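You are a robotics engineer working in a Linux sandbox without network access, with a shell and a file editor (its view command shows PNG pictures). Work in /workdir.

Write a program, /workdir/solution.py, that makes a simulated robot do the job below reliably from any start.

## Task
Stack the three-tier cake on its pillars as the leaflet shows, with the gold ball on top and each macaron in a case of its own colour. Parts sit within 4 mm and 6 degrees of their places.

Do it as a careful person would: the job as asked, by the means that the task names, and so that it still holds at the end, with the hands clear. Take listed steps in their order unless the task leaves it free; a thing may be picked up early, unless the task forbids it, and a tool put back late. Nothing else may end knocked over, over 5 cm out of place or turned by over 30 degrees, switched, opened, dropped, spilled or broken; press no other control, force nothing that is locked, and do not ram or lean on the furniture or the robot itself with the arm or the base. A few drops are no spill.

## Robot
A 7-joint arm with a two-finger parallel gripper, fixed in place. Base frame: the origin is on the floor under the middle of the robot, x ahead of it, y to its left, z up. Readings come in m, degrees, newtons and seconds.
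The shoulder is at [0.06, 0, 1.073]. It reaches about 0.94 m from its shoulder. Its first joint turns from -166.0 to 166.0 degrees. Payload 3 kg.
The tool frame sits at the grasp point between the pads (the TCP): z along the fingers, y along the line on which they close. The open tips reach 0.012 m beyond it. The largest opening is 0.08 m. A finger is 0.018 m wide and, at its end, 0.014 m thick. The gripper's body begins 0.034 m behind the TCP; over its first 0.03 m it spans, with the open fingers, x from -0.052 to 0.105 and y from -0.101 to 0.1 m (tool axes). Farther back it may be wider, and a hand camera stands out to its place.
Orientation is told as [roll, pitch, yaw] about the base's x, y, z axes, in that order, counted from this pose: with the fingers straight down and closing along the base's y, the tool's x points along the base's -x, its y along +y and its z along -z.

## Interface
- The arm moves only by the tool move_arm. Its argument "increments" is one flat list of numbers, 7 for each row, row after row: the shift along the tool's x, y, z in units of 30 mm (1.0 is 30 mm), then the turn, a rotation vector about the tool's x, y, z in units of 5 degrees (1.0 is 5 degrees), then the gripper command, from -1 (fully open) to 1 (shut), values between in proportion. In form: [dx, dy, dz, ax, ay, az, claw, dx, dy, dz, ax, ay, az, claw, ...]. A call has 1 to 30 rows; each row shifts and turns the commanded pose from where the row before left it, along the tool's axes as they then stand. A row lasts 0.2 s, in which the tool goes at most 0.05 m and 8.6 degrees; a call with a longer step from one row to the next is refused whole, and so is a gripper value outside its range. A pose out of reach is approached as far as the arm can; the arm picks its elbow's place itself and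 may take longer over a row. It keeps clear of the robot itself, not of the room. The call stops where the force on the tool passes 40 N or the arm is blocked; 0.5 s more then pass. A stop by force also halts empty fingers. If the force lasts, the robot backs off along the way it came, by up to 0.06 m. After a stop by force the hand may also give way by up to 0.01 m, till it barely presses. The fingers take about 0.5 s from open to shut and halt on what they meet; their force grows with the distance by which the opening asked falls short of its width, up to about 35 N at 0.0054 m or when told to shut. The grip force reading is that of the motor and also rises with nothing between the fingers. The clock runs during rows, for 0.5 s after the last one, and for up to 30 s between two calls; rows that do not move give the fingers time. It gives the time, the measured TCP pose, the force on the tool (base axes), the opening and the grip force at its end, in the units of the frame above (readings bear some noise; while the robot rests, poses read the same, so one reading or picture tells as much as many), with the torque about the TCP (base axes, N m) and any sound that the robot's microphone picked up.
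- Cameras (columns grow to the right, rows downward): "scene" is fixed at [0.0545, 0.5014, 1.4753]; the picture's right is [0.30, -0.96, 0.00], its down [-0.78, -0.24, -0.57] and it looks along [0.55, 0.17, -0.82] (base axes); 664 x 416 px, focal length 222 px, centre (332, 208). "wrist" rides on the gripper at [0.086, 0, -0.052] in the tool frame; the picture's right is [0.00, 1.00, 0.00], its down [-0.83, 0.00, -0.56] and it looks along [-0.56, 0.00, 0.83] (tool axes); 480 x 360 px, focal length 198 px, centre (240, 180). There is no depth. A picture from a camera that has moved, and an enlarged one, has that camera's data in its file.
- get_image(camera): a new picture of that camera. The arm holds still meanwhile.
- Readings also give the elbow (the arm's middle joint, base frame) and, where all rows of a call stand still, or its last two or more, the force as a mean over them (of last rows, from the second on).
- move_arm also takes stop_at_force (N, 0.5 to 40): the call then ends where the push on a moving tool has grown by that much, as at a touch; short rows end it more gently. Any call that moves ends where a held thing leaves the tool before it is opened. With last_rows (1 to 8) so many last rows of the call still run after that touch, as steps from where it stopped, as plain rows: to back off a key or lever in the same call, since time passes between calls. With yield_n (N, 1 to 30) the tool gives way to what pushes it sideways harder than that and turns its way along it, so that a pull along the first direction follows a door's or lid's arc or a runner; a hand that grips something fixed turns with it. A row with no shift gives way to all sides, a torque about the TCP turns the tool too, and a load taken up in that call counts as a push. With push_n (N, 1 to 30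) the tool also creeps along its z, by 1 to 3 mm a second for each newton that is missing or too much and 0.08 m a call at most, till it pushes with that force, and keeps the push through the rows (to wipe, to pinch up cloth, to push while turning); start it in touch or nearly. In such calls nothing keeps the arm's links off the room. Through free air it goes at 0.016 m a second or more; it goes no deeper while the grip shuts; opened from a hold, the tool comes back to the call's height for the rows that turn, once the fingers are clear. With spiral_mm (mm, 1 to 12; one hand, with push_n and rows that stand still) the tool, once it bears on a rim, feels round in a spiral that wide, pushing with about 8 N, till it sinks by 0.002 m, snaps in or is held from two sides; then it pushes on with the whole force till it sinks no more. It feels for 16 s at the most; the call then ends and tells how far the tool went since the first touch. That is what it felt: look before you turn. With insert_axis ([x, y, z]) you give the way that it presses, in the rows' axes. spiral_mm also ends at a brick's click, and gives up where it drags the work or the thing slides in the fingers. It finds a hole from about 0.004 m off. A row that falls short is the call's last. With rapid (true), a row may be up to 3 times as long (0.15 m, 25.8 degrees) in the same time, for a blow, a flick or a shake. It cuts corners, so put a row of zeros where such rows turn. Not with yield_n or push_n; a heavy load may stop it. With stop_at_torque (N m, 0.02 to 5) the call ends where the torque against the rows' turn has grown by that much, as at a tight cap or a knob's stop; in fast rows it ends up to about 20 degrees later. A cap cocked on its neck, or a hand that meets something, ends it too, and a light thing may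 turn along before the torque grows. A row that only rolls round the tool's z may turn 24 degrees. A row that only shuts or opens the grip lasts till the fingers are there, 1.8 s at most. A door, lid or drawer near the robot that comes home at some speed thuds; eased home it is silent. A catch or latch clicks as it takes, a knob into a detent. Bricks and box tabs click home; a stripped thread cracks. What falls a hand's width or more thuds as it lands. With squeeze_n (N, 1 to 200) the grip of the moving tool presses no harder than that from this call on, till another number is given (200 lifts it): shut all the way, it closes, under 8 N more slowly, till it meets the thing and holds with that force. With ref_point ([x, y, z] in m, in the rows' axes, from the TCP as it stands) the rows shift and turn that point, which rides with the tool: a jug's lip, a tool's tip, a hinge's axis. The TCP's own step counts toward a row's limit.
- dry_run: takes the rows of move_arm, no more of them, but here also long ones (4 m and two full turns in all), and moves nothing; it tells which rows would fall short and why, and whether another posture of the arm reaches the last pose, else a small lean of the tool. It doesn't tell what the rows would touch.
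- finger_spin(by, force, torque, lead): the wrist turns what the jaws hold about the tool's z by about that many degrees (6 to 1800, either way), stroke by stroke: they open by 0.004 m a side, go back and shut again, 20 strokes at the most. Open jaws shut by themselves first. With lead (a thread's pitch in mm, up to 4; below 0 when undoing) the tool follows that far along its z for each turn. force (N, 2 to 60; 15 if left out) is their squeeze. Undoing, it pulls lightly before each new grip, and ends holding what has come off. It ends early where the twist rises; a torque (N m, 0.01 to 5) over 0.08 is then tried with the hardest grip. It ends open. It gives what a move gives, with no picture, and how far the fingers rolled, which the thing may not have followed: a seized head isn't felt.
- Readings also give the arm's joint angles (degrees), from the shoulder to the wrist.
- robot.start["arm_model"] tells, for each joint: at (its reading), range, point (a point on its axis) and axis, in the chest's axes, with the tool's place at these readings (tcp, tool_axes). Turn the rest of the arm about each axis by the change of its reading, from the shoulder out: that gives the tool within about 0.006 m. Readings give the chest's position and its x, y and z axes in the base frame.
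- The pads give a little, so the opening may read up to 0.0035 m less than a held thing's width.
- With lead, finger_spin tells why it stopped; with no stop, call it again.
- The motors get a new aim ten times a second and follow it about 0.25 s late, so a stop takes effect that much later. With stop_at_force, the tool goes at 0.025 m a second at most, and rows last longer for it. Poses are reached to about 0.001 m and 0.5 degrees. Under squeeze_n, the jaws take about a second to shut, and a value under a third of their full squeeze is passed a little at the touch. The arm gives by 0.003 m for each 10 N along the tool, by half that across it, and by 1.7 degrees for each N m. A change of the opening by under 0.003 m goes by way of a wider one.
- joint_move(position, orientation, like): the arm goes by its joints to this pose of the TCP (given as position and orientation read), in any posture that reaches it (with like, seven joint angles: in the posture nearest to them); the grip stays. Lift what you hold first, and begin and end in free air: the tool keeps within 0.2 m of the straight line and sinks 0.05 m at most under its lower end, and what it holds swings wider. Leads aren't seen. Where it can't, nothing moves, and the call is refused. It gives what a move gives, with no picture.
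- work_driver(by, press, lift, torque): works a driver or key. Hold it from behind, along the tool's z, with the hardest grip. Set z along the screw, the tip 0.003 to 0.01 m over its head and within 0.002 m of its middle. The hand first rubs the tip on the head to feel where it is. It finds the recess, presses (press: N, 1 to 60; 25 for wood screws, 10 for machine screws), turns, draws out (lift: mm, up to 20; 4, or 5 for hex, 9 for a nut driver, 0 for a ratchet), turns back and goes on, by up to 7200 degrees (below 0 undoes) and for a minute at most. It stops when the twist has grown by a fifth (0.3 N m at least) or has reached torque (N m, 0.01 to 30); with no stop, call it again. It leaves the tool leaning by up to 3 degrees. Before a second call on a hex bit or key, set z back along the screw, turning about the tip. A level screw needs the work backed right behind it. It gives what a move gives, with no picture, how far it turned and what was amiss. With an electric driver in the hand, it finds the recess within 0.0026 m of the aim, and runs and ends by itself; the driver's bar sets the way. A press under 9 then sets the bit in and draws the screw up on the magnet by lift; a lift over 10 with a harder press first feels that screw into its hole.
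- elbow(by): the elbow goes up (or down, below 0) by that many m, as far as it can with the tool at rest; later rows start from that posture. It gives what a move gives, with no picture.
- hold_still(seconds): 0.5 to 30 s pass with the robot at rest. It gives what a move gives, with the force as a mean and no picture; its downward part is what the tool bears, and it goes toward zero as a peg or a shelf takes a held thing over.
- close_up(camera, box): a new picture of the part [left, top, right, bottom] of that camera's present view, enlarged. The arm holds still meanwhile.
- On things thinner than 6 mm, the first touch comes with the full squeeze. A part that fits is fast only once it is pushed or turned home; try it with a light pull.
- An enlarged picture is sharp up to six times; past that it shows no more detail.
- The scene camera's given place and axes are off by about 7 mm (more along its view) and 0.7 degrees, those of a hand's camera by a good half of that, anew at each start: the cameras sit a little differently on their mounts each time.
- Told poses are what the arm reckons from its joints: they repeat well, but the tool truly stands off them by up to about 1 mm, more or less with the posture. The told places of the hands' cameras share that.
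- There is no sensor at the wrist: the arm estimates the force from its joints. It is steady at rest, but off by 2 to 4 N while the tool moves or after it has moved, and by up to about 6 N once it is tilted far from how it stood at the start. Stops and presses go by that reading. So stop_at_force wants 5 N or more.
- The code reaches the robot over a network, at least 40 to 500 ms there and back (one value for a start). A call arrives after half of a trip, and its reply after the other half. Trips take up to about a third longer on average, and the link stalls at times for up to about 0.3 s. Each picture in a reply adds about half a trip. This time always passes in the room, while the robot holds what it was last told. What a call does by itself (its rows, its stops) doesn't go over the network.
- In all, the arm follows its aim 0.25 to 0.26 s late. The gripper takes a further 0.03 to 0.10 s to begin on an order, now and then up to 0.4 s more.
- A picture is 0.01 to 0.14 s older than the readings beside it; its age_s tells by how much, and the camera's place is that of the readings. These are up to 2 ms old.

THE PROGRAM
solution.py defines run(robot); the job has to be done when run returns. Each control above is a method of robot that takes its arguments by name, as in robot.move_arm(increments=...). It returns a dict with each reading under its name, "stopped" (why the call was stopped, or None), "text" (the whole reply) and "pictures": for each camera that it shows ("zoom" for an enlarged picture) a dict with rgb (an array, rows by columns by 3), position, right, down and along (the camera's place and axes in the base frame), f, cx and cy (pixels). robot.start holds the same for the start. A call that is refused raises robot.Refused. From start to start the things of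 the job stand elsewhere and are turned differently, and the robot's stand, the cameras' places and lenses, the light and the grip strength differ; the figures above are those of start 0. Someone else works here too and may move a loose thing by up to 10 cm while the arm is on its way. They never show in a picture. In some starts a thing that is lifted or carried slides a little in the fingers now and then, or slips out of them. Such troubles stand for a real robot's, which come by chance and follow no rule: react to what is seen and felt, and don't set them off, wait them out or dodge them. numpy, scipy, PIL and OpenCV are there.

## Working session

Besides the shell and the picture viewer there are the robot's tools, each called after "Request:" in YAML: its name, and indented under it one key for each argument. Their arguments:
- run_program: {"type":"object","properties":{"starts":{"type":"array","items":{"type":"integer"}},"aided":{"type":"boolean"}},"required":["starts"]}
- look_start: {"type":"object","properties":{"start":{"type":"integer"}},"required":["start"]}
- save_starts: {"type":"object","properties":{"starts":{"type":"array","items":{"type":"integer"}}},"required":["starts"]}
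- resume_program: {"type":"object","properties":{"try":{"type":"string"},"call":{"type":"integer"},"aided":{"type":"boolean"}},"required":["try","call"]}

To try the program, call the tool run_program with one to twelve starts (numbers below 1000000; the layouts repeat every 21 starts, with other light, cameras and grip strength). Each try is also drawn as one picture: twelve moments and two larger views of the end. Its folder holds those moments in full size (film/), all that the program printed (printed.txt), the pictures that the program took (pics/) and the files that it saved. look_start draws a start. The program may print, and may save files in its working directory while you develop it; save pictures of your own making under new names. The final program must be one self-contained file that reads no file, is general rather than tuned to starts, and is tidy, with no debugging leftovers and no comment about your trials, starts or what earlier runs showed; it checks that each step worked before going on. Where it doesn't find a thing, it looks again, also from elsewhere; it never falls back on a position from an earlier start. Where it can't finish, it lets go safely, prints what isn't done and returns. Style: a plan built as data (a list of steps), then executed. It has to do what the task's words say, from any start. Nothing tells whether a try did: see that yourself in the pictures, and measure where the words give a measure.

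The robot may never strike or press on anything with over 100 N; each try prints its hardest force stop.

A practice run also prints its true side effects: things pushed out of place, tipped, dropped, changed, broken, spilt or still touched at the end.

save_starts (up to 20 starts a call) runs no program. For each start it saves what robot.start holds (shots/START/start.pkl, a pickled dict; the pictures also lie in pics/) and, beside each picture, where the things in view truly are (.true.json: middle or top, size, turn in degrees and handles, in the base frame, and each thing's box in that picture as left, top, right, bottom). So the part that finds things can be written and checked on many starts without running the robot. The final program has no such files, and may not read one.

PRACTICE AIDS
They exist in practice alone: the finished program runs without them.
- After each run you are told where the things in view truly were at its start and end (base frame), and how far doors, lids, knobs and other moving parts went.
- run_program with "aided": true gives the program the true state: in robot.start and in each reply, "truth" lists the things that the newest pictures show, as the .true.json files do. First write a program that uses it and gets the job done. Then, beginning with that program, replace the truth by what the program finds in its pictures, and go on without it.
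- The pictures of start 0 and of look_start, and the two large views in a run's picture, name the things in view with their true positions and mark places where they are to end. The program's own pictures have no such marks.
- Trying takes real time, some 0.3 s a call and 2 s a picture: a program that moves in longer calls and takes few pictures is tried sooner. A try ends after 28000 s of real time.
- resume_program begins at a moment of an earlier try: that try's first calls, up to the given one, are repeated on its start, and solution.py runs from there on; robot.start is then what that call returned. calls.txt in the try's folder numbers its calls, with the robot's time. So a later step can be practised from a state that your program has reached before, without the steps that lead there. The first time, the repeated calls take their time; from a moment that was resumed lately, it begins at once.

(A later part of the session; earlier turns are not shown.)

```bash
cd /workdir; cat src/10_head.py src/15_solids.py src/20_vision.py
```

```text
"""Stacks the three-tier cake in the leaflet's order.

The hand camera is calibrated on the bottom tier's sockets, every part is measured just before it is
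gripped and again in the hand, and every placing is felt home and then checked in a picture.
Lengths are in metres, angles in degrees, and a part's origin is the middle of its underside.
"""
import itertools
from contextlib import suppress
from dataclasses import dataclass, replace
from functools import cached_property

import cv2
import numpy as np
from scipy.ndimage import gaussian_filter1d
from scipy.optimize import least_squares
from scipy.spatial.transform import Rotation

X, Y, Z = np.eye(3)

USUAL_COUNTER_HEIGHT = 0.74
SHOULDER = np.array([0.06, 0.0, 1.073])
FINGER_TIP, FULL_OPENING, CEILING = 0.012, 0.08, 1.13


class Trouble(Exception):
    """An attempt at a step has failed."""


class NoWay(Trouble):
    """The arm can't get to a pose."""


class Lost(Trouble):
    """A part isn't in sight anywhere on the counter."""


class Slipped(Trouble):
    """The held part has left the fingers."""


# ---------------------------------------------------------------------------------------- geometry

def unit(v):
    return v / np.maximum(np.linalg.norm(v, axis=-1, keepdims=True), 1e-12)


def flat(v):
    return np.asarray(v) * [1.0, 1.0, 0.0]


def heading(angle):
    a = np.radians(angle)
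    return np.stack([np.cos(a), np.sin(a), np.zeros_like(a)], axis=-1)


def bearing(v):
    return np.degrees(np.arctan2(v[..., 1], v[..., 0]))


def wrap(angle, period=360.0):
    return (angle + period / 2) % period - period / 2


def turn(axis, angle=1.0):
    return Rotation.from_rotvec(np.radians(angle) * np.asarray(axis, float)).as_matrix()


def turn_vector(R):
    return np.degrees(Rotation.from_matrix(R).as_rotvec())


def angle_between(a, b):
    return float(np.degrees(np.arccos(np.clip(unit(a) @ unit(b), -1.0, 1.0))))


def swing(a, b):
    """The smallest rotation that takes direction a to direction b."""
    return turn(unit(np.cross(a, b)), angle_between(a, b))


def pointing(axis):
    """Axes with z along a direction and y level."""
    return turn(Z, bearing(axis)) @ turn(Y, angle_between(axis, Z))


FINGERS_DOWN = np.diag([-1.0, 1.0, -1.0])


def hand_axes(yaw, pitch=0.0):
    """Fingers down and turned by yaw; a positive pitch raises the camera's side."""
    return turn(Z, yaw) @ FINGERS_DOWN @ turn(Y, pitch)


class Pose:
    def __init__(self, p=(0.0, 0.0, 0.0), R=np.eye(3)):
        self.p, self.R = np.array(p, float), np.array(R, float)

    def __matmul__(self, other):
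        return Pose(self.p + self.R @ other.p, self.R @ other.R)

    def __call__(self, points):
        return np.asarray(points) @ self.R.T + self.p

    @property
    def inverse(self):
        return Pose(-self.R.T @ self.p, self.R.T)

    @property
    def axis(self):
        return self.R[:, 2]

    @property
    def yaw(self):
        return float(bearing(swing(self.axis, Z) @ self.R[:, 0]))

    @property
    def lean(self):
        return angle_between(self.axis, Z)

    @property
    def unspun(self):
        """The same axis, with y level."""
        return Pose(self.p, pointing(self.axis))

    def shifted(self, shift):
        return Pose(self.p + shift, self.R)

    def turned(self, R, pivot):
        return Pose(pivot + R @ (self.p - pivot), R @ self.R)

    def toward(self, other, share):
        return Pose(self.p + share * (other.p - self.p), self.R @ turn(turn_vector(self.R.T @ other.R), share))

    def gap(self, other):
        """Distance and angle to another pose."""
        return float(np.linalg.norm(other.p - self.p)), float(np.linalg.norm(turn_vector(self.R.T @ other.R)))


def upright(p, yaw=0.0):
    return Pose(p, turn(Z, yaw))


def spin(yaw):
    return upright(np.zeros(3), yaw)


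def circle(radius, z=0.0, count=48):
    return radius * heading(np.arange(count) * 360.0 / count) + z * Z


def span(reach, step):
    return np.arange(-np.floor(reach / step), np.floor(reach / step) + 1) * step


def directions(count):
    """Directions spread evenly over the sphere, from straight up to straight down."""
    z = np.linspace(1, -1, count)[:, None]
    return np.sqrt(1 - z ** 2) * heading(137.508 * np.arange(count)) + z * Z


def apart(a, b):
    return float(np.linalg.norm(flat(a - b)))


def cheapest(costs, count):
    """The numbers of the lowest costs that are finite."""
    return [k for k in np.argsort(costs)[:count] if np.isfinite(costs[k])]


CAMERA = Pose([0.086, 0.0, -0.052], np.array([[0, 1, 0], [-0.8274, 0, -0.5616], [-0.5616, 0, 0.8274]]).T)


def camera_at(position, axes):
    """The tool pose that puts the hand camera at a position."""
    return Pose(position - axes @ CAMERA.p, axes)


# ------------------------------------------------------------------------------------------ solids

def signed_distance(beyond):
    return np.sqrt(np.square(np.maximum(beyond, 0)).sum(axis=0)) + np.minimum(np.max(beyond, axis=0), 0)


class Drum:
    """A cylinder round a pose's upright, with rounded edges."""

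    def __init__(self, pose, radius, bottom, top, rounding=0.0):
        self.centre, self.axis, self.rounding = pose((bottom + top) / 2 * Z), pose.axis, rounding
        self.radius, self.half = radius - rounding, (top - bottom) / 2 - rounding
        self.size = np.hypot(radius, (top - bottom) / 2)

    def distance(self, points):
        d = points - self.centre
        along = d @ self.axis
        out = np.sqrt(np.maximum(np.einsum("...k,...k", d, d) - along ** 2, 0))
        return signed_distance(np.array([out - self.radius, np.abs(along) - self.half])) - self.rounding


class Block:
    def __init__(self, pose, low, high):
        self.centre, self.axes = pose(np.add(low, high) / 2), pose.R
        self.half = np.subtract(high, low) / 2
        self.size, self.corners = np.linalg.norm(self.half), pose(list(itertools.product(*zip(low, high))))

    def distance(self, points):
        return signed_distance(np.moveaxis(np.abs((points - self.centre) @ self.axes) - self.half, -1, 0))


def clearance(points, solids, enough=0.06):
    """The least distance from the solids of each set of points (the last two axes), up to enough."""
    sets = points.reshape(-1, *points.shape[-2:])
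    least = np.full(len(sets), enough)
    low, high = sets.min(axis=1), sets.max(axis=1)
    for solid in solids:
        near = np.linalg.norm(solid.centre - np.clip(solid.centre, low, high), axis=1) < solid.size + enough
        if near.any():
            least[near] = np.minimum(least[near], solid.distance(sets[near]).min(axis=1))
    return least.reshape(points.shape[:-2])


def hidden(points, eye, solids, margin=-0.0007):
    """Whether the line of sight to each point comes nearer than the margin to a solid."""
    shares = np.linspace(0.0, 0.95, 40) ** 1.6
    return clearance(points[:, None] + shares[:, None] * (eye - points)[:, None], solids, 0.01) < margin


def box_skin(xs, ys, zs, spacing):
    axes = [np.linspace(lo, hi, max(2, int(np.ceil((hi - lo) / spacing)) + 1)) for lo, hi in (xs, ys, zs)]
    grid = np.array(list(itertools.product(*axes)))
    return grid[((grid == grid.min(axis=0)) | (grid == grid.max(axis=0))).any(axis=1)]


HAND_SKIN = np.vstack([
    box_skin((-0.019, 0.019), (-0.1, 0.1), (-0.046, -0.034), 0.0125),
    box_skin((-0.031, 0.031), (-0.103, 0.103), (-0.12, -0.075), 0.035),
    box_skin((-0.024, 0.024), (-0.102, 0.102), (-0.075, -0.06), 0.03),
    box_skin((-0.053, -0.028), (-0.016, 0.016), (-0.085, -0.044), 0.016),
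    box_skin((0.072, 0.11), (-0.016, 0.016), (-0.083, -0.046), 0.019),
    box_skin((0.03, 0.072), (-0.006, 0.006), (-0.095, -0.07), 0.02),
    box_skin((-0.045, 0.045), (-0.1, 0.1), (-0.17, -0.12), 0.05),
])
FINGER_PROFILE = [(0.012, 0.0, 0.014), (0.003, 0.0, 0.014), (-0.006, 0.0, 0.014),
                  (-0.015, 0.011, 0.021), (-0.024, 0.01, 0.026), (-0.034, 0.01, 0.026)]


def finger_skin(opening):
    return np.array([(x, side * (opening / 2 + y), z) for z, inner, outer in FINGER_PROFILE
                     for y in (inner, outer) for x in (-0.009, 0.0, 0.009) for side in (-1, 1)])


def finger_solids(pose, opening):
    return [Block(pose @ spin(side), (-0.009, opening / 2, -0.034), (0.009, opening / 2 + 0.02, FINGER_TIP))
            for side in (0, 180)]

# ------------------------------------------------------------------------------------------ vision

TINTS = {"pink": (-19.0, 0.12, 19.0), "teal": (182.0, 0.22, 22.0), "yellow": (48.0, 0.24, 13.0),
         "gold": (44.0, 0.24, 24.0), "blue": (232.0, 0.3, 30.0), "wood": (32.0, 0.11, 14.0)}
UNSEEN = 0.2


def slid_image(image, offset, border=cv2.BORDER_CONSTANT):
    """Gives each pixel the value found at an offset from it."""
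    shift = np.float32([[1, 0, -offset[0]], [0, 1, -offset[1]]])
    return cv2.warpAffine(np.float32(image), shift, image.shape[1::-1], borderMode=border)


class Lens:
    """What is known of a camera beyond its told data: how it sits, and the counter's colour in it."""

    def __init__(self, white):
        self.mount, self.white = Pose(), np.array(white, np.float32)


class View:
    def __init__(self, picture, lens, opening=None):
        left, _, right = np.linalg.svd(np.column_stack([picture[k] for k in ("right", "down", "along")]))
        self.told, self.lens, self.opening = Pose(picture["position"], left @ right), lens, opening
        self.f, self.centre = picture["f"], np.array([picture["cx"], picture["cy"]]) - 0.5
        self.rgb = np.asarray(picture["rgb"], np.float32)
        self.size = np.array(self.rgb.shape[1::-1])
        self.channels = {}

    @property
    def pose(self):
        return self.told @ self.lens.mount

    @property
    def tool(self):
        return self.told @ CAMERA.inverse

    def project(self, points):
        local = self.pose.inverse(points)
        return self.centre + self.f * local[..., :2] / np.maximum(local[..., 2:], 1e-3)

    def ray(self, pixels):
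        xy = (np.asarray(pixels) - self.centre) / self.f
        return unit(np.concatenate([xy, np.ones_like(xy[..., :1])], axis=-1) @ self.pose.R.T)

    def pixel_size(self, point):
        return max(float(self.pose.inverse(point)[2]), 0.01) / self.f

    def channel(self, name):
        if name not in self.channels:
            self.channels[name] = self.work_out(name).astype(np.float32)
        return self.channels[name]

    def work_out(self, name):
        if name == "free":
            return self.clear_of_hand()
        colour = self.rgb / self.lens.white
        r, g, b = np.moveaxis(colour / (colour.sum(axis=2, keepdims=True) + 0.15), 2, 0)
        if name == "light":
            return np.log(colour.mean(axis=2) + 0.12)
        if name == "faint":
            return 4 * self.channel("light")
        if name == "warm":
            return (colour[..., 0] - colour[..., 2]) / 2
        if name == "colour":
            return np.dstack([self.channel("light"), 3 * (r - g), 3 * (g - b)])
        u, v = r - (g + b) / 2, 0.866 * (g - b)
        if name == "white":
            return np.clip(4 * self.channel("light") + 0.4, 0, 1) * np.exp(-(np.hypot(u, v) / 0.08) ** 4)
        hue, fullness, spread = TINTS[name]
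        off = wrap(np.degrees(np.arctan2(v, u)) - hue) / spread
        share = np.hypot(u, v) / fullness
        return np.minimum(share, 1.0) * np.exp(-off ** 4 - (share / 2.8) ** 8)

    def standing_out(self, width, slim):
        """How much bars or patches of a width in pixels differ from what lies on both sides of them."""
        colour, contrasts = cv2.GaussianBlur(self.channel("colour"), (0, 0), width / 7), []
        for way in circle(0.8 * width, 0.0, 16)[:8]:
            a, b = (colour - slid_image(colour, side * way, cv2.BORDER_REPLICATE) for side in (-1, 1))
            contrasts.append(np.sqrt(np.maximum(np.sum(a * b, axis=2), 0)))
        return np.tanh(np.sort(contrasts, axis=0)[-1 if slim else 2] / 0.25)

    def clear_of_hand(self):
        mask = np.ones(self.rgb.shape[:2], np.uint8)
        if self.opening is not None:
            pieces = [[(x, side * (self.opening / 2 + y), z) for x in (-0.011, 0.011) for z, inner, outer in pair
                       for y in (inner + 0.0005, outer + 0.0015)]
                      for pair in zip(FINGER_PROFILE, FINGER_PROFILE[1:]) for side in (-1, 1)]
            pieces.append(list(itertools.product((-0.02, 0.021), (-0.1, 0.1), (-0.033, -0.06))))
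            for piece in pieces:
                cv2.fillConvexPoly(mask, cv2.convexHull(np.int32(self.project(self.tool(piece)))), 0)
        return mask

    def sample(self, name, pixels, border=cv2.BORDER_REPLICATE):
        grid = np.float32(pixels).reshape(len(pixels), -1, 2)
        values = cv2.remap(self.channel(name), grid, None, cv2.INTER_LINEAR, borderMode=border)
        return values.reshape(pixels.shape[:-1] + values.shape[2:])

    def shows(self, pixels):
        return self.sample("free", pixels, cv2.BORDER_CONSTANT) > 0.99


class Map:
    """A level grid on which pictures are laid out as seen from straight above."""

    def __init__(self, centre, half, step):
        self.step = step
        ticks = np.arange(-half, half + step / 2, step)
        self.points = np.dstack([*np.meshgrid(ticks, ticks), np.zeros((len(ticks),) * 2)]) + centre

    def draw(self, view, channel):
        """A channel of a view, and where the view shows the grid at all."""
        pixels = view.project(self.points)
        return view.sample(channel, pixels), view.shows(pixels).astype(np.float32)

    def ring(self, inner, outer):
        """A kernel that averages over a ring."""
        reach = int(outer / self.step) + 2
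        r = np.hypot(*np.mgrid[-reach:reach + 1, -reach:reach + 1]) * self.step
        kernel = np.clip(np.minimum(r - inner if inner else 1.0, outer - r) / self.step + 0.5, 0, 1)
        return np.float32(kernel / kernel.sum())

    def mean(self, image, inner, outer):
        return cv2.filter2D(np.float32(image), -1, self.ring(inner, outer), borderType=cv2.BORDER_CONSTANT)

    def bar(self, image, yaw, length, width):
        """Averages over a rectangle."""
        ticks = span(np.hypot(length, width) / 2 + self.step, self.step)
        along, across, _ = np.moveaxis(np.abs(np.dstack(np.meshgrid(ticks, ticks, [0.0])) @ turn(Z, yaw)), 2, 0)
        kernel = np.clip(np.minimum(length / 2 - along, width / 2 - across) / self.step + 0.5, 0, 1)
        return cv2.filter2D(np.float32(image), -1, np.float32(kernel / kernel.sum()), borderType=cv2.BORDER_CONSTANT)

    def peaks(self, scores, least, spacing, most):
        """The best places in a stack of scores, each with the number of its layer."""
        score, found = np.max(scores, axis=0), []
        while len(found) < most and score.max() > least:
            row, column = np.unravel_index(score.argmax(), score.shape)
            found.append((self.points[row, column], int(np.argmax([layer[row, column] for layer in scores]))))
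            cv2.circle(score, (int(column), int(row)), int(spacing / self.step), -1.0, -1)
        return found


@dataclass
class Edge:
    """Points of a model's edge in one view; the channel falls along the normals, or is colour and just changes."""
    view: View
    points: np.ndarray
    normals: np.ndarray
    channel: str

    def where(self, keep):
        return Edge(self.view, self.points[keep], self.normals[keep], self.channel)


def revolved(profile, count=60):
    return np.vstack([circle(radius, z, count) for radius, z in profile])


def outline_edge(view, pose, body, channel, count=90):
    """The outline of a convex body."""
    pixels = view.project(pose(body))
    order = cv2.convexHull(np.float32(pixels), returnPoints=False)[:, 0]
    order = np.append(order, order[0])
    sides = np.diff(pixels[order], axis=0)
    marks = np.concatenate([[0.0], np.cumsum(np.linalg.norm(sides, axis=1))])
    places = (np.arange(count) + 0.5) / count * marks[-1]
    points = np.column_stack([np.interp(places, marks, body[order, k]) for k in range(3)])
    return Edge(view, points, unit(sides[np.searchsorted(marks, places) - 1][:, ::-1] * [1, -1]), channel)


def circle_edge(view, pose, centre, radius, channel, falls=1, count=48):
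    """A circle round a model's upright; the channel falls outward (1) or inward (-1)."""
    out = circle(1.0, 0.0, count)
    points = centre + radius * out
    pixels = view.project(pose(points))
    normals = unit((view.project(pose(points + 1e-4 * np.cross(Z, out))) - pixels)[:, ::-1] * [1, -1])
    sign = np.sign(np.sum(normals * (view.project(pose(points + 1e-4 * out)) - pixels), axis=1))
    return Edge(view, points, falls * sign[:, None] * normals, channel)


def step_across(edge, pixels, gap):
    """How strongly the picture changes across an edge, for any number of placings of it."""
    before, after = (edge.view.sample(edge.channel, pixels + side * gap * edge.normals) for side in (-1, 1))
    return np.linalg.norm(before - after, axis=-1) if edge.channel == "colour" else before - after


def trace(edge, pose, reach):
    """Looks across an edge for where the picture has it: the pixels found and their weights."""
    view, size = edge.view, edge.view.pixel_size(pose(edge.points).mean(axis=0))
    pixels = view.project(pose(edge.points))
    span = max(reach / size, 2.5)
    ticks = np.arange(-int(2 * span) - 6, int(2 * span) + 7) / 2
    lines = pixels[:, None] + ticks[:, None] * edge.normals[:, None]
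    along = (edge.normals[:, ::-1] * [1, -1])[:, None]
    profile = sum(view.sample(edge.channel, lines + k * along) for k in (-2, -1, 0, 1, 2)) / 5
    slope = -2 * gaussian_filter1d(profile, 2.4, axis=1, order=1, mode="nearest")
    slope = np.linalg.norm(slope, axis=2) if edge.channel == "colour" else slope
    peaked = (slope >= np.roll(slope, 1, axis=1)) & (slope >= np.roll(slope, -1, axis=1)) & (np.abs(ticks) <= span)
    worth = np.sqrt(np.maximum(slope, 0)) * np.exp(-0.5 * (ticks / span) ** 2) * peaked
    best, rows = np.clip(worth.argmax(axis=1), 1, len(ticks) - 2), np.arange(len(pixels))
    a, b, c = (slope[rows, best + k] for k in (-1, 0, 1))
    offsets = ticks[best] + np.clip(0.25 * (a - c) / np.minimum(a - 2 * b + c, -1e-9), -0.25, 0.25)
    found = pixels + offsets[:, None] * edge.normals
    weights = np.clip((b - 0.004) / 0.03, 0, 1) * (worth.max(axis=1) > 0) * view.shows(found)
    return found, weights, size


def misses(pose, traces):
    """Weighted distances, in millimetres, between a model's edges and those traced."""
    return np.concatenate([1e3 * size * np.sqrt(weights)
                           * np.sum((edge.view.project(pose(edge.points)) - found) * edge.normals, axis=1)
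                           for edge, (found, weights, size) in traces])


class Gauge:
    """Measures a shape's pose in some views, leaving out what the given solids or the shape itself hide.

    Changes of pose are shifts (mm) and turns (degrees) along a frame's axes, about a pivot on the shape.
    """

    def __init__(self, shape, views, solids=(), frame=np.eye(3), pivot=None):
        self.shape, self.views, self.solids, self.frame = shape, views, list(solids), frame
        self.pivot = shape.middle if pivot is None else pivot

    def changed(self, pose, change):
        return pose.turned(turn(self.frame @ change[3:]), pose(self.pivot)).shifted(self.frame @ change[:3] / 1e3)

    def edges(self, pose):
        solids, edges = self.solids + self.shape.solids(pose), []
        for edge in (edge for view in self.views for edge in self.shape.edges(view, pose) if len(edge.points)):
            points = pose(edge.points)
            edges.append(edge.where(edge.view.shows(edge.view.project(points)) & ~hidden(points, edge.view.pose.p, solids)))
        return [edge for edge in edges if len(edge.points)]

    def contrast(self, pose, gap=0.0015):
        return sum(np.tanh(step_across(edge, edge.view.project(pose(edge.points)),
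                                       max(gap / edge.view.pixel_size(pose.p), 1.0)) / 0.35).sum() for edge in self.edges(pose))

    def tint(self, pose):
        """How much of what shows of the shape has its colour, in the view in which that is least."""
        points, shares = pose(self.shape.flesh), []
        for view in self.views:
            pixels = view.project(points)
            seen = view.shows(pixels) & ~hidden(points, view.pose.p, self.solids, 0.002)
            shares += [np.mean(view.sample(self.shape.colour, pixels)[seen] > 0.3)] if seen.mean() > 0.15 else []
        return min(shares, default=0.0)

    def placings(self, pose, points, changes):
        """Where points of the shape come to lie after each of many changes."""
        turns = Rotation.from_rotvec(np.radians(changes[:, 3:] @ self.frame.T)).as_matrix()
        pivot = pose(self.pivot)
        return (pose(points) - pivot) @ turns.transpose(0, 2, 1) + (pivot + changes[:, :3] @ self.frame.T / 1e3)[:, None]

    def best(self, guess, changes, gap):
        """The change at which the edges meet the most contrast."""
        score = np.zeros(len(changes))
        for edge in self.edges(guess):
            edge = edge.where(slice(None, None, 2))
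            pixels = edge.view.project(self.placings(guess, edge.points, changes))
            steps = step_across(edge, pixels, max(gap / edge.view.pixel_size(guess(self.shape.middle)), 1.0))
            score += np.sum(np.tanh(steps / 0.35) * edge.view.shows(pixels), axis=1)
        return changes[score.argmax()]

    def search(self, guess, ranges, gap):
        return self.best(guess, np.array(list(itertools.product(*ranges)), float), gap)

    def hunt(self, guess, spread, gaps=(0.003, 0.002, 0.0012), trials=2000):
        """The pose near a guess that ever finer random trials lead to."""
        for k, gap in enumerate(gaps):
            changes = np.vstack([np.zeros(6), np.random.default_rng(k).normal(size=(trials, 6)) * spread / 2 ** k])
            guess = self.changed(guess, self.best(guess, changes, gap))
        return guess

    def fit(self, guess, spread, reaches=(0.003, 0.0015, 0.0008), start=np.zeros(6)):
        """The pose that fits best and the share of its edges found; spread is the doubt in the guess."""
        spread, change = np.array(spread, float), np.array(start, float)
        free = spread > 0

        def pose_of(values):
            change[free] = values
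            return self.changed(guess, change)

        pose = pose_of(change[free])
        for reach in reaches:
            traces = [(edge, trace(edge, pose, reach)) for edge in self.edges(pose)]
            if sum(len(edge.points) for edge, _ in traces) < 20:
                return pose, 0.0
            near = 1e3 * max(0.25 * reach, 0.5 * min(size for _, (_, _, size) in traces))

            def residuals(values):
                d = misses(pose_of(values), traces) / near
                return np.concatenate([0.6 * np.sign(d) * np.sqrt(np.log1p(d * d)), values / spread[free]])

            pose = pose_of(least_squares(residuals, change[free], max_nfev=12).x)
        met = [(weights > 0.15) & (np.abs(misses(pose, [(edge, (found, 1.0, size))])) < max(1e3 * size, 0.7))
               for edge, (found, weights, size) in traces]
        return pose, float(np.concatenate(met).mean())
```

```bash
cd /workdir; cat src/25_models.py src/30_motion.py
```

```text
# ------------------------------------------------------------------------------------------ shapes

@dataclass(frozen=True, eq=False)
class Grip:
    """A way to hold a part across a width, with the hand's pose and the offset it comes from in the part's frame.

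    The fingers come at one opening and let go at another. A risk marks a grip that is only taken where the others are awkward.
    """
    pose: Pose
    width: float
    opening: float
    release: float
    squeeze: float
    lead_in: tuple = (0.0, 0.0, 0.0)
    risk: float = 0.0

    def moved(self, by):
        return replace(self, pose=by @ self.pose, lead_in=by.R @ self.lead_in)


def pinch(height, pitch, depth=0.003):
    """The hand in a part's frame, with the pads' middle on the part's axis."""
    axes = hand_axes(0.0, pitch)
    return Pose(height * Z - depth * axes[:, 2], axes)


class Shape:
    """A kind of thing, of which the job has a count.

    Drums (radius, bottom, top, rounding) enclose it. Turns about its axis leave it the same, and so does turning it
    over where it is reversible. A part is seated in one of its grips; its spare grips only serve to move it on the
    counter, where it is let go in one of its tips and then lies as in its resting pose. In the hand it may be off by
    its play, or have slid. Once dropped, it is sought by its colour, width and core, in any of its attitudes, till a
    sure share of its edges is seen.
    """
    name, count, drums, turns, reversible = "", 1, (), range(0, 360, 15), False
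    middle, size, resting, tips, grips, spare_grips = np.zeros(3), 0.0, Pose(), [Pose()], (), ()
    colour, width, core, attitudes, sure = "", 0.0, np.zeros(1), (), 0.85
    play, slides = (1, 1, 2, 1, 1.5, 1), (3, 0, 6, 0, 7, 0)
    speed, hover, headroom, tries = 0.18, 0.05, 0.022, 7

    @cached_property
    def symmetries(self):
        sides = [Pose()] + [Pose(2 * self.middle, turn(Y, 180))] * self.reversible
        return [side @ spin(yaw) for side in sides for yaw in self.turns]

    def variants(self, pose):
        return [pose @ symmetry for symmetry in self.symmetries]

    def centred(self, point, attitude):
        return Pose(point, attitude) @ Pose(-self.middle)

    def lookalikes(self, pose):
        """Other poses that may be taken for this one at first sight."""
        return [self.centred(pose(self.middle), attitude) for attitude in self.attitudes]

    def all_of(self, grips):
        return [grip.moved(symmetry) for grip in grips for symmetry in self.symmetries]

    def solids(self, pose):
        return [Drum(pose, *drum) for drum in self.drums]

    @cached_property
    def skin(self):
        return np.vstack([circle(radius - (rounding if z in (bottom, top) else 0), z, 24 if radius > 0.03 else 8)
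                          for radius, bottom, top, rounding in self.drums
                          for z in np.linspace(bottom, top, 3 + int((top - bottom) / 0.02))])

    @cached_property
    def flesh(self):
        """Points well inside the first drum."""
        radius, bottom, top, _ = self.drums[0]
        inset = min(0.4 * radius, 0.006)
        return np.vstack([circle(share * (radius - inset), z, 8) for share in (0.4, 0.85)
                          for z in np.linspace(bottom + 1.3 * inset, top - 1.3 * inset, 7)])


class Macaron(Shape):
    RADIUS, HEIGHT = 0.0207, 0.024
    SHELL = [(0.012, 0.012), (0.0165, 0.0108), (0.0202, 0.0075), (RADIUS, 0.0049), (0.0201, 0.0032)]
    BODY = revolved([(radius, 0.012 + side * z) for radius, z in SHELL for side in (-1, 1)])
    drums, middle, size, width = [(RADIUS, 0.0, HEIGHT, 0.007)], HEIGHT / 2 * Z, 0.024, 2 * RADIUS
    count, reversible, headroom, play = 2, True, 0.04, (2, 1, 2, 1.5, 3, 1.5)
    attitudes = [pointing(axis) for axis in directions(90)[:45]]

    def __init__(self, colour):
        self.name, self.colour = f"{colour} macaron", colour
        self.grips = [Grip(pinch(0.0075 + 0.0127 * np.cos(np.radians(45 - abs(pitch))), pitch), self.width, 0.058, 0.051, 12)
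                      for pitch in range(-50, 51, 10)]
        self.spare_grips = self.grips + [Grip(pinch(self.HEIGHT / 2 + lift, pitch, 0.006), self.width, 0.05, 0.049, 12, risk=1.0)
                                         for pitch in range(-90, 91, 15) for lift in (0.0, 0.005)]
        self.tips = [Pose(), self.centred(0.02 * Z, turn(Y, 35))]

    def edges(self, view, pose):
        outline, eye = outline_edge(view, pose, self.BODY, "colour"), pose.inverse(view.pose.p) - self.middle
        radius, z = self.SHELL[-1]
        filling = circle_edge(view, pose, self.middle + np.sign(eye[2]) * z * Z, radius, "colour")
        facing = np.sum(unit(flat(filling.points)) * unit(eye + self.middle - filling.points), axis=1) > 0.45
        return [outline.where(np.abs(outline.points[:, 2] - self.middle[2]) > 0.0045),
                filling.where(facing & (view.pixel_size(pose.p) < 0.0005))]


class Pillar(Shape):
    count, reversible, sure = 4, True, 0.8
    play, slides = (0.15, 1, 2, 1, 1.5, 1), (0, 0, 14, 0, 7, 0)

    def __init__(self, name, radius, length, colour):
        self.name, self.radius, self.length, self.colour = name, radius, length, colour
        self.drums, self.middle, self.size = [(radius, 0.0, length, 0.003)], length / 2 * Z, length / 2
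        self.width, self.core = 2 * radius, np.linspace(-1, 1, 9) * (length / 2 - radius)
        self.body = revolved([(radius - 0.002, 0.0), (radius, 0.003), (radius, length - 0.003), (radius - 0.002, length)])
        self.resting = Pose(radius * Z, turn(Y, 90)) @ Pose(-self.middle)
        self.grips = [self.grip(pinch(length - 0.019 + abs(pitch) * 1e-4, pitch)) for pitch in (0, -15, 15, -25, 25, -35, -45)]
        self.grips += [self.shallow_grip(length - 0.022, pitch) for pitch in (-45, 65)]
        self.spare_grips = [self.shallow_grip(share * length, pitch) for share in (0.25, 0.5, 0.75) for pitch in (-90, -75, -60, -45, 65)]

    def lookalikes(self, pose):
        return [pose @ Pose(shift * Z) for shift in span(0.04, 0.004)]

    def grip(self, pose, risk=0.0):
        return Grip(pose, 2 * self.radius, 2 * self.radius + 0.013, 2 * self.radius + 0.01, 25, risk=risk)

    def shallow_grip(self, height, pitch):
        """A grip that keeps the fingers' corners off the counter on which the pillar lies."""
        along, across, _ = np.abs(heading(pitch))
        return self.grip(pinch(height, pitch, FINGER_TIP + (0.0013 + 0.009 * along - self.radius) / across), 1.5)

    def edges(self, view, pose):
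        ends = [circle_edge(view, pose, z * Z, self.radius - 0.002, "colour", 1, 32) for z, side in ((0.0, -1), (self.length, 1))
                if side * unit(view.pose.p - pose(z * Z)) @ pose.axis > 0.4]
        return [outline_edge(view, pose, self.body, "colour", 120)] + ends


class Ball(Shape):
    RADIUS, CENTRE, STICK = 0.016, 0.056, 0.003
    name, colour, middle, size, width = "gold ball", "gold", CENTRE * Z, 0.06, 2 * RADIUS
    drums = [(RADIUS, CENTRE - RADIUS, CENTRE + RADIUS, RADIUS), (STICK, 0.0, CENTRE, 0.002)]
    STICK_BODY = revolved([(0.0015, 0.0), (STICK - 0.0001, 0.004), (STICK - 0.0001, CENTRE - RADIUS + 0.004)])
    play, slides, tries = (2, 1, 3, 3, 3, 3), (3, 0, 6, 0, 18, 0), 3
    resting = Pose(RADIUS * Z, turn(Y, 76.0)) @ Pose(-CENTRE * Z)
    attitudes = [turn(Z, yaw) @ turn(Y, tilt) for tilt in (0, 55, 76, 100, 130, 180) for yaw in range(0, 360, 10 if tilt % 180 else 360)]

    def __init__(self):
        """The hand camera can tell how the stick slants only in a grip that is nearly in line with it."""
        self.grips = [self.grip(pinch(self.CENTRE, pitch, 0.005), 2.0 * (pitch < -35)) for pitch in range(0, -41, -5)]
        self.spare_grips = []
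        for yaw, pitch in itertools.product(range(0, 360, 10), (-26, -13, 0, 13, 26, 35, 44)):
            for depth, risk in ((0.005, 0.0), (0.008, 2.0)):
                pose = self.resting.inverse @ spin(yaw) @ pinch(self.RADIUS, pitch, depth)
                if clearance(np.outer(np.linspace(0.0, 0.04, 21), Z), finger_solids(pose, 2 * self.RADIUS)) > self.STICK + 0.0005:
                    self.spare_grips.append(self.grip(pose, risk))
                    break

    def grip(self, pose, risk=0.0):
        return Grip(pose, 2 * self.RADIUS, 0.043, 0.041, 20, risk=risk)

    def edges(self, view, pose):
        eye, radius = pose.inverse(view.pose.p) - self.middle, self.RADIUS - 0.0003
        share = radius / np.linalg.norm(eye)
        rim = self.middle + radius * circle(np.sqrt(1 - share ** 2), share, 60) @ swing(Z, eye).T
        stick = outline_edge(view, pose, self.STICK_BODY, "light", 450)
        return [outline_edge(view, pose, rim, "colour", 60), stick.where((stick.points[:, 2] < 0.001) | (np.arange(450) % 9 == 0))]


class Tier(Shape):
    """A cake with gold-ringed sockets in its top."""
    turns, attitudes, sure = range(0, 360, 90), [turn(Z, yaw) for yaw in range(0, 90, 5)], 0.7

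    def __init__(self, name, radius, height, socket_circle, ring, socket_depth):
        self.name, self.radius, self.height, self.ring, self.socket_depth = name, radius, height, ring, socket_depth
        self.sockets = circle(socket_circle, height, 4 if socket_circle else 1)
        self.socket_floors = [Pose(socket - socket_depth * Z) for socket in self.sockets]
        self.middle, self.drums = height / 2 * Z, [(socket_circle + 0.02, height - 0.001, height, 0.0)]

    def socket_edges(self, view, pose):
        if unit(view.pose.p - pose(self.height * Z)) @ pose.axis < 0.3:
            return []
        return [circle_edge(view, pose, centre, radius, "warm", falls, 32)
                for centre in self.sockets for radius, falls in zip(self.ring, (-1, 1))]

    edges = socket_edges


class BottomTier(Tier):
    BOARD, BOARD_TOP = 0.148, 0.012
    CASE_CIRCLE, CASE_RADIUS, CASE_DEPTH = 0.1173, 0.025, 0.006

    def __init__(self, *measures):
        super().__init__(*measures)
        self.size = self.BOARD
        self.drums = [(self.BOARD, 0.0, self.BOARD_TOP, 0.0), (self.radius, 0.0, self.height, 0.003)]

    def edges(self, view, pose):
        board = revolved([(self.BOARD, 0.0), (self.BOARD, self.BOARD_TOP)], 180)
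        return self.socket_edges(view, pose) + [outline_edge(view, pose, board, "gold", 160)]


class UpperTier(Tier):
    """A cake on a plate that has a rim of sixteen flats, and four cups for feet.

    Only the plate is touched. It is carried with a finger under it that reaches in to a tuck from its axis, or as near
    to that as the feet allow. For that it is first slid to the counter's edge, and may be turned by one of its twists.
    """
    RIM_BOTTOM, RIM_TOP, RIM_WALL, FLAT, CUP_DEPTH = 0.016, 0.0299, 0.003, 22.5, 0.016
    speed, hover, twists = 0.12, 0.055, (0.0,)
    play, slides = (2, 1, 2, 3, 3, 1.5), (3, 1, 3, 5, 5, 1.5)

    def __init__(self, *measures, colour, rim, foot, foot_circle, tuck):
        super().__init__(*measures)
        self.colour, self.width = colour, 2 * self.radius
        self.rim, self.size, self.foot, self.feet, self.tuck = rim, rim + 0.005, foot, circle(foot_circle, 0.0, 4), tuck
        self.drums = [(foot_circle + foot, 0.0, self.RIM_BOTTOM, 0.0), (rim, self.RIM_BOTTOM, self.RIM_TOP, 0.0),
                      (self.radius, self.RIM_BOTTOM, self.height, 0.005)]
        self.cake = revolved([(self.radius, self.RIM_TOP)] + [
            (self.radius - inset, self.height - drop) for inset, drop in ((0, 0.005), (0.0015, 0.0015), (0.005, 0))], 90)
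        self.grips = [self.level_grip(direction, side) for direction in range(0, 90, 15) for side in (0, 180)]

    def level_grip(self, direction, side):
        """The hand level, one finger under the plate and one on its rim."""
        axes = turn(Z, direction - 90) @ turn(X, -90) @ hand_axes(side)
        for short in np.arange(0.0, 0.006, 0.0005):
            pose = Pose((self.tuck + short + FINGER_TIP) * heading(direction) + (self.RIM_BOTTOM + self.RIM_TOP) / 2 * Z, axes)
            if clearance(self.feet + 0.01 * Z, finger_solids(pose, self.RIM_TOP - self.RIM_BOTTOM)) > self.foot + 0.0028:
                break
        return Grip(pose, self.RIM_TOP - self.RIM_BOTTOM, 0.023, 0.022, 200, 0.03 * heading(direction), 500 * short)

    def cake_edge(self, view, pose):
        outline = outline_edge(view, pose, self.cake, "colour", 160)
        return outline.where(outline.points[:, 2] > self.RIM_TOP + 0.003)

    def edges(self, view, pose):
        wall = circle_edge(view, pose, self.RIM_BOTTOM * Z, self.rim, "colour", 1, 120)
        facing = np.sum(unit(flat(wall.points)) * unit(pose.inverse(view.pose.p) - wall.points), axis=1) > 0.25
        return self.socket_edges(view, pose) + [wall.where(facing), self.cake_edge(view, pose)] + [
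            circle_edge(view, pose, self.RIM_TOP * Z, radius, "light", falls, 120)
            for radius, falls in ((self.rim, 1), (self.rim - self.RIM_WALL, -1))]


class DrawnTier(UpperTier):
    """An upper tier that is heavy enough to stay level while it is drawn along by its rim."""
    LEAN, BITE, twists = 20.0, 0.0095, span(75, 7.5)

    @cached_property
    def spare_grips(self):
        return [self.rim_grip(side).moved(spin(direction - 90)) for direction in np.arange(self.FLAT / 2, 360, self.FLAT) for side in (0, 180)]

    def rim_grip(self, side):
        """The hand astride the rim, leaning outward so that the inner finger clears the cake."""
        axes, slope = turn(X, -self.LEAN) @ hand_axes(side), np.radians(self.LEAN)
        width, along = (self.RIM_WALL + self.BITE * np.sin(slope)) / np.cos(slope), axes[:, 2]
        inner_edge = np.array([0.0, self.rim - self.RIM_WALL, self.RIM_TOP])
        pose = Pose(inner_edge + (width / 2 + 0.0008) * np.cross(X, along) + (self.BITE - FINGER_TIP) * along, axes)
        return Grip(pose, width, width + 0.004, width + 0.004, 14, (0.0, 0.016 * np.tan(slope) - 0.003, 0.016))

    def sliding_grips(self, start, place, outward):
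        """The rim grips on the leading side; on a short way that is the side toward the counter's edge."""
        way = place.p - start.p + 0.03 * outward
        askew = [max(angle_between(flat(end.R @ grip.pose.p), way) for end in (start, place)) for grip in self.spare_grips]
        return [replace(grip, risk=np.square(angle / 40)) for grip, angle in zip(self.spare_grips, askew) if angle < 60]


class PushedTier(UpperTier):
    """A light upper tier, which would tip in a rim grip and is pushed instead."""
    SPREAD, TOUCH_HEIGHT = 0.05, 0.0215

    def sliding_grips(self, start, place, outward):
        """The open fingers behind the rim, with the corners of their tips against it."""
        way, grips = unit(flat(start.inverse(place.p))), []
        touch = self.TOUCH_HEIGHT * Z - np.sqrt(self.rim ** 2 - (self.SPREAD / 2) ** 2) * way
        for side, pitch, risk in ((0, 0, 0.0), (0, -15, 0.0), (0, 8, 0.5), (180, 10, 0.5), (180, 25, 0.5), (180, 35, 0.5)):
            axes = hand_axes(bearing(way) + side, pitch)
            corner = axes @ [0.009 if side else -0.009, 0.0, FINGER_TIP]
            grips.append(Grip(Pose(touch - corner, axes), self.SPREAD, self.SPREAD, self.SPREAD, 0, -0.008 * way, risk))
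        return grips


class Feet(Shape):
    """The cups under an upper tier's plate."""

    def __init__(self, tier):
        self.tier, self.middle = tier, tier.middle
        self.foot = revolved([(tier.foot, 0.0), (tier.foot, tier.RIM_BOTTOM + 0.001)], 36)

    def solids(self, pose):
        return self.tier.solids(pose)[1:] + [Drum(pose @ Pose(foot), self.tier.foot, 0.0, 0.02) for foot in self.tier.feet]

    def edges(self, view, pose):
        return [outline_edge(view, pose, self.foot + foot, "colour", 60) for foot in self.tier.feet]


class Profile(Feet):
    """An upper tier as it is seen from the side."""

    def edges(self, view, pose):
        tier = self.tier
        plate = revolved([(tier.rim, tier.RIM_BOTTOM), (tier.rim, tier.RIM_TOP)], 90)
        return super().edges(view, pose) + [outline_edge(view, pose, plate, "colour", 160), tier.cake_edge(view, pose)]


class Rack(Shape):
    """The wooden block that holds the pillars, long ones in one row and short ones in the other."""
    LOW, HIGH, FLOOR = (-0.112, -0.046, 0.0), (0.112, 0.046, 0.031), 0.006
    COLUMNS, ROW = (-0.046, 0.0, 0.046, 0.092), 0.027
    name, middle, size = "rack", 0.03 * Z, 0.13

    def solids(self, pose):
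        return [Block(pose, self.LOW, self.HIGH)]

    def edges(self, view, pose):
        return [outline_edge(view, pose, self.solids(Pose())[0].corners, "wood", 160)]

    def stock(self):
        return [(shape, Pose([x, side * self.ROW, self.FLOOR])) for shape, side in ((LONG, -1), (SHORT, 1)) for x in self.COLUMNS]


class Leaflet(Shape):
    """A leaning sheet: x runs along its foot and y up its face."""
    WIDTH, HEIGHT = 0.42, 0.33

    def solids(self, pose):
        return [Block(pose, (-self.WIDTH / 2, 0.0, -0.12), (self.WIDTH / 2, self.HEIGHT, 0.0))]

    def edges(self, view, pose):
        sheet = np.array([(x * self.WIDTH / 2, y, 0.0) for x in (-1, 1) for y in (0.008, 0.2)])
        edge = outline_edge(view, pose, sheet, "light", 200)
        return [edge.where(np.abs(edge.points[:, 0]) > self.WIDTH / 2 - 1e-6)]


class Brink(Shape):
    """A stretch of the counter's edge: x runs along it and y inward."""

    def __init__(self, first, last):
        self.points = np.outer(np.linspace(first, last, 160), X)

    def edges(self, view, pose):
        along = unit(view.project(pose(self.points + 1e-3 * X)) - view.project(pose(self.points)))
        return [Edge(view, self.points, along[:, ::-1] * [-1, 1], "faint")]


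MACARONS = {colour: Macaron(colour) for colour in ("pink", "teal", "yellow")}
LONG, SHORT = Pillar("long pillar", 0.008, 0.110, "white"), Pillar("short pillar", 0.007, 0.092, "yellow")
BOTTOM, SOCKETS = (kind("bottom tier", 0.09, 0.072, 0.0467, (0.0094, 0.0116), 0.060) for kind in (BottomTier, Tier))
MIDDLE = DrawnTier("middle tier", 0.06, 0.068, 0.034, (0.0084, 0.0106), 0.048,
                   colour="white", rim=0.082, foot=0.0125, foot_circle=0.0467, tuck=0.0635)
TOP = PushedTier("top tier", 0.037, 0.060, 0.0, (0.0044, 0.0066), 0.040,
                 colour="blue", rim=0.058, foot=0.0115, foot_circle=0.034, tuck=0.044)
BALL, RACK, LEAFLET = Ball(), Rack(), Leaflet()


@dataclass(eq=False)
class Thing:
    shape: Shape
    pose: Pose

    @property
    def middle(self):
        return self.pose(self.shape.middle)

    @property
    def solids(self):
        return self.shape.solids(self.pose)

    @property
    def may_stand_in_hole(self):
        return self.shape in (LONG, SHORT, BALL) and self.pose.lean < 25

    @property
    def way_out(self):
        """The direction in which it is lifted."""
        return self.pose.axis if self.may_stand_in_hole else Z


def solids_of(things):
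    return [solid for thing in things for solid in thing.solids]


# -------------------------------------------------------------------------------------- kinematics

def azimuth(point):
    return float(bearing(point - SHOULDER))


def angles_round(axis, a, b):
    """The turns about axes from directions a to directions b, which are square to them."""
    return np.degrees(np.arctan2(np.sum(axis * np.cross(a, b), axis=-1), np.sum(a * b, axis=-1)))


def spun(a, axis, angles):
    """Directions turned about axes that are square to them."""
    cos, sin, _ = heading(angles).T[..., None]
    return cos * a + sin * np.cross(axis, a)


class Postures:
    """The arm's joint angles and links for tool poses, to rank them before the robot is asked.

    The elbow is straight over the line from shoulder to wrist, or swivelled round it; the angles hold for the former.
    The robot's stand is in the wrist's way, and the camera's pole on it bounds the first joint.
    """
    UPPER_ARM, FOREARM, WRIST_OFFSET, HAND, LINK_RADIUS = 0.3266, 0.3928, 0.088, 0.21, 0.06
    SHOULDER_BEND, WRIST_BEND = 14.6, 12.1
    FOREARM_BALLS = ((0.37, 0.0), (0.3, 0.0), (0.22, 0.0), (0.15, 0.05), (0.075, 0.06), (0.0, 0.075), (0.0, 0.0))
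    LOW, HIGH = np.array([[-158, -93, -158, 39, -158, -27, -205], [141, 93, 158, 168, 158, 173, 115]])
    STAND = Block(Pose(), (-0.22, -0.13, 0.0), (0.16, 0.23, 0.745))

    def __init__(self, poses, swivel=0.0):
        R = np.array([pose.R for pose in poses])
        fingers = R[:, :, 2]
        wrist = flange = np.array([pose.p for pose in poses]) - self.HAND * fingers - SHOULDER
        for _ in range(4):
            reach, out = np.clip(np.linalg.norm(wrist, axis=1), 0.1, 0.719), unit(wrist)
            at_shoulder, at_wrist = (np.degrees(np.arccos((reach ** 2 + a ** 2 - b ** 2) / (2 * reach * a)))
                                     for a, b in itertools.permutations((self.UPPER_ARM, self.FOREARM)))
            side = spun(unit(np.cross(Z, out)), out, swivel)
            along = spun(out, side, at_wrist + self.WRIST_BEND)
            hinge = unit(np.cross(along, fingers))
            hinge[np.sum(hinge * side, axis=1) < -0.85] *= -1
            wrist = flange - self.WRIST_OFFSET * np.cross(fingers, hinge)
        lift = np.degrees(np.arccos(out[:, 2])) - at_shoulder - self.SHOULDER_BEND
        self.angles = np.column_stack([
            bearing(out), lift, 0 * lift, at_shoulder + at_wrist + self.SHOULDER_BEND + self.WRIST_BEND, angles_round(along, side, hinge),
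            angles_round(hinge, along, fingers), wrap(angles_round(fingers, hinge, R[:, :, 1]) + 45.0) - 45.0])
        self.links = SHOULDER + np.stack([wrist - back * along + aside * hinge for back, aside in self.FOREARM_BALLS] + [flange], axis=1)

    @property
    def bent(self):
        """Whether the elbow stays clear of full stretch, where it could flip over, as well as at the first pose."""
        return self.angles[:, 3].min() >= min(self.LOW[3], self.angles[0, 3])

    @property
    def strain(self):
        """Grows as a posture nears a joint's limit, full stretch, the stand or the wrist's singular line; infinite past a limit."""
        q, gap = self.angles, clearance(self.links, [self.STAND], 0.12) - self.LINK_RADIUS - 0.008
        room = np.column_stack([np.minimum(q - self.LOW, self.HIGH - q) / 25, gap / 0.025])
        return (np.square(np.maximum(1 - room, 0)).sum(axis=1) + 4 * np.square(np.maximum(1 - np.abs(q[:, 5]) / 25, 0))
                + np.square(q[:, 4] / 110) + np.where(room.min(axis=1) < 0, np.inf, 0.0))


def winding(pose):
    """The hand's yaw, counted on past a half turn as the wrist's range has it."""
    q = Postures([pose]).angles[0]
    by_joints = q[0] - q[4] - q[6]
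    return by_joints + wrap(bearing(-swing(pose.axis, -Z) @ pose.R[:, 0]) - by_joints)


def line(start, goal, step=0.02):
    """Poses on a straight way on which the wrist doesn't wind past its limits and a load stays level."""
    yaw = winding(goal) - winding(start)
    unwound = Pose(goal.p, turn(Z, -yaw) @ goal.R)
    distance, angle = start.gap(unwound)
    count = max(1, int(np.ceil(max(distance / step, max(angle, abs(yaw)) / 10))))
    poses = [start.toward(unwound, k / count) for k in range(1, count + 1)]
    return [pose.turned(turn(Z, yaw * k / count), pose.p) for k, pose in enumerate(poses, 1)]


# --------------------------------------------------------------------------------------------- arm

class Arm:
    """Moves the tool along lists of poses and keeps track of the pose last commanded."""

    def __init__(self, robot):
        self.robot = robot
        self.claw = max(-1.0, 1 - 2 * robot.start["opening"] / FULL_OPENING)
        self.held_width = 0.0
        self.read(robot.start)
        self.home, self.aim, self.readings = self.pose, self.pose, 1

    def read(self, reply):
        R = Rotation.from_euler("xyz", reply["orientation"], degrees=True).as_matrix()
        self.pose = Pose(reply["position"], R @ FINGERS_DOWN)
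        self.opening, self.joints = reply["opening"], np.array(reply["joint angles"])

    def rows(self, path):
        return [float(v) for a, b in zip([self.aim] + path, path)
                for v in (*(a.R.T @ (b.p - a.p) / 0.03), *(turn_vector(a.R.T @ b.R) / 5), self.claw)]

    def can_follow(self, path):
        picks = np.unique(np.linspace(0, len(path) - 1, 30).round().astype(int))
        try:
            return "would fall short" not in self.robot.dry_run(increments=self.rows([path[k] for k in picks]))
        except self.robot.Refused:
            return False

    def paced(self, path, speed):
        """One pose for each row, starting and ending gently."""
        knots = [self.aim] + path
        efforts = [max(d / (0.2 * speed), a / min(8.0, 50 * speed), 1e-9)
                   for d, a in (p.gap(q) for p, q in zip(knots, path))]
        marks = np.concatenate([[0.0], np.cumsum(efforts)])
        count = int(np.ceil(marks[-1])) + (2 if marks[-1] > 1 else 0)
        pace = np.minimum(np.minimum(np.arange(1, count + 1), np.arange(count, 0, -1)), 2.5) if count > 3 else np.ones(count)
        places = np.interp(np.cumsum(pace) / pace.sum() * marks[-1], marks, np.arange(len(knots)))
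        legs = np.minimum(places.astype(int), len(path) - 1)
        return [knots[leg].toward(knots[leg + 1], place - leg) for leg, place in zip(legs, places)]

    def follow(self, path, speed=0.18, rest=0, **options):
        """Runs through the poses; gives the reason where the robot stopped early."""
        poses = self.paced(path, speed)
        poses += [poses[-1]] * rest
        for first in range(0, len(poses), 30):
            chunk = poses[first:first + 30]
            reply = self.robot.move_arm(increments=self.rows(chunk), **options)
            self.read(reply)
            self.aim, self.readings = (self.pose, 1) if reply["stopped"] else (chunk[-1], self.readings)
            if self.held_width and (self.opening < 0.4 * self.held_width or "left the tool" in str(reply["stopped"])):
                raise Slipped("it slipped from the fingers")
            if reply["stopped"]:
                return reply["stopped"]
        self.readings = min(self.readings + 1, 4)
        self.aim = self.aim.toward(self.pose, 1.0 if self.aim.gap(self.pose)[0] > 0.004 else 1 / self.readings)
        return None

    def move(self, path, speed=0.18, rest=0):
        stopped = self.follow(path, speed, rest)
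        if stopped:
            raise Trouble(f"the arm was stopped: {stopped}")

    def touch(self, goal, force, speed=0.025):
        """Goes straight toward a pose and tells whether the tool met something first."""
        return self.follow([goal], speed, stop_at_force=force) is not None

    def feel_to(self, goal, speed=0.025):
        """Goes gently to a pose that should be free."""
        self.touch(goal, 7.0, speed)
        if self.pose.gap(goal)[0] > 0.003:
            raise Trouble("the fingers met something on the way")

    @property
    def askew(self):
        """Whether the elbow has swivelled or the wrist has flipped on the way."""
        return abs(self.joints[2]) > 20 or self.joints[3] < 28 or abs(self.joints[4] - Postures([self.aim]).angles[0, 4]) > 70

    def pose_at(self, joints):
        pose, model, chest = self.home, self.robot.start["arm_model"], self.robot.start["chest position"]
        for point, axis, change in list(zip(model["point"], model["axis"], joints - model["at"]))[::-1]:
            pose = pose.turned(turn(axis, change), np.add(chest, point))
        return pose

    def go_by_joints(self, goal, like):
        """Tells whether the robot went to the pose."""
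        orientation = Rotation.from_matrix(goal.R @ FINGERS_DOWN).as_euler("xyz", degrees=True)
        try:
            self.read(self.robot.joint_move(position=goal.p.tolist(), orientation=orientation.tolist(), like=like.tolist()))
        except self.robot.Refused:
            return False
        self.aim, self.readings = self.pose, 1
        return True

    def raise_elbow(self):
        with suppress(self.robot.Refused):
            self.read(self.robot.elbow(by=0.3))

    def set_opening(self, width, **options):
        self.claw = float(np.clip(1 - 2 * width / FULL_OPENING, -1, 1))
        self.read(self.robot.move_arm(increments=self.rows([self.aim]), **options))

    def squeeze(self, force):
        """Shuts the fingers with at most that force and gives it time to build up."""
        self.set_opening(0.0, squeeze_n=force)
        self.read(self.robot.move_arm(increments=self.rows([self.aim] * 4)))
```

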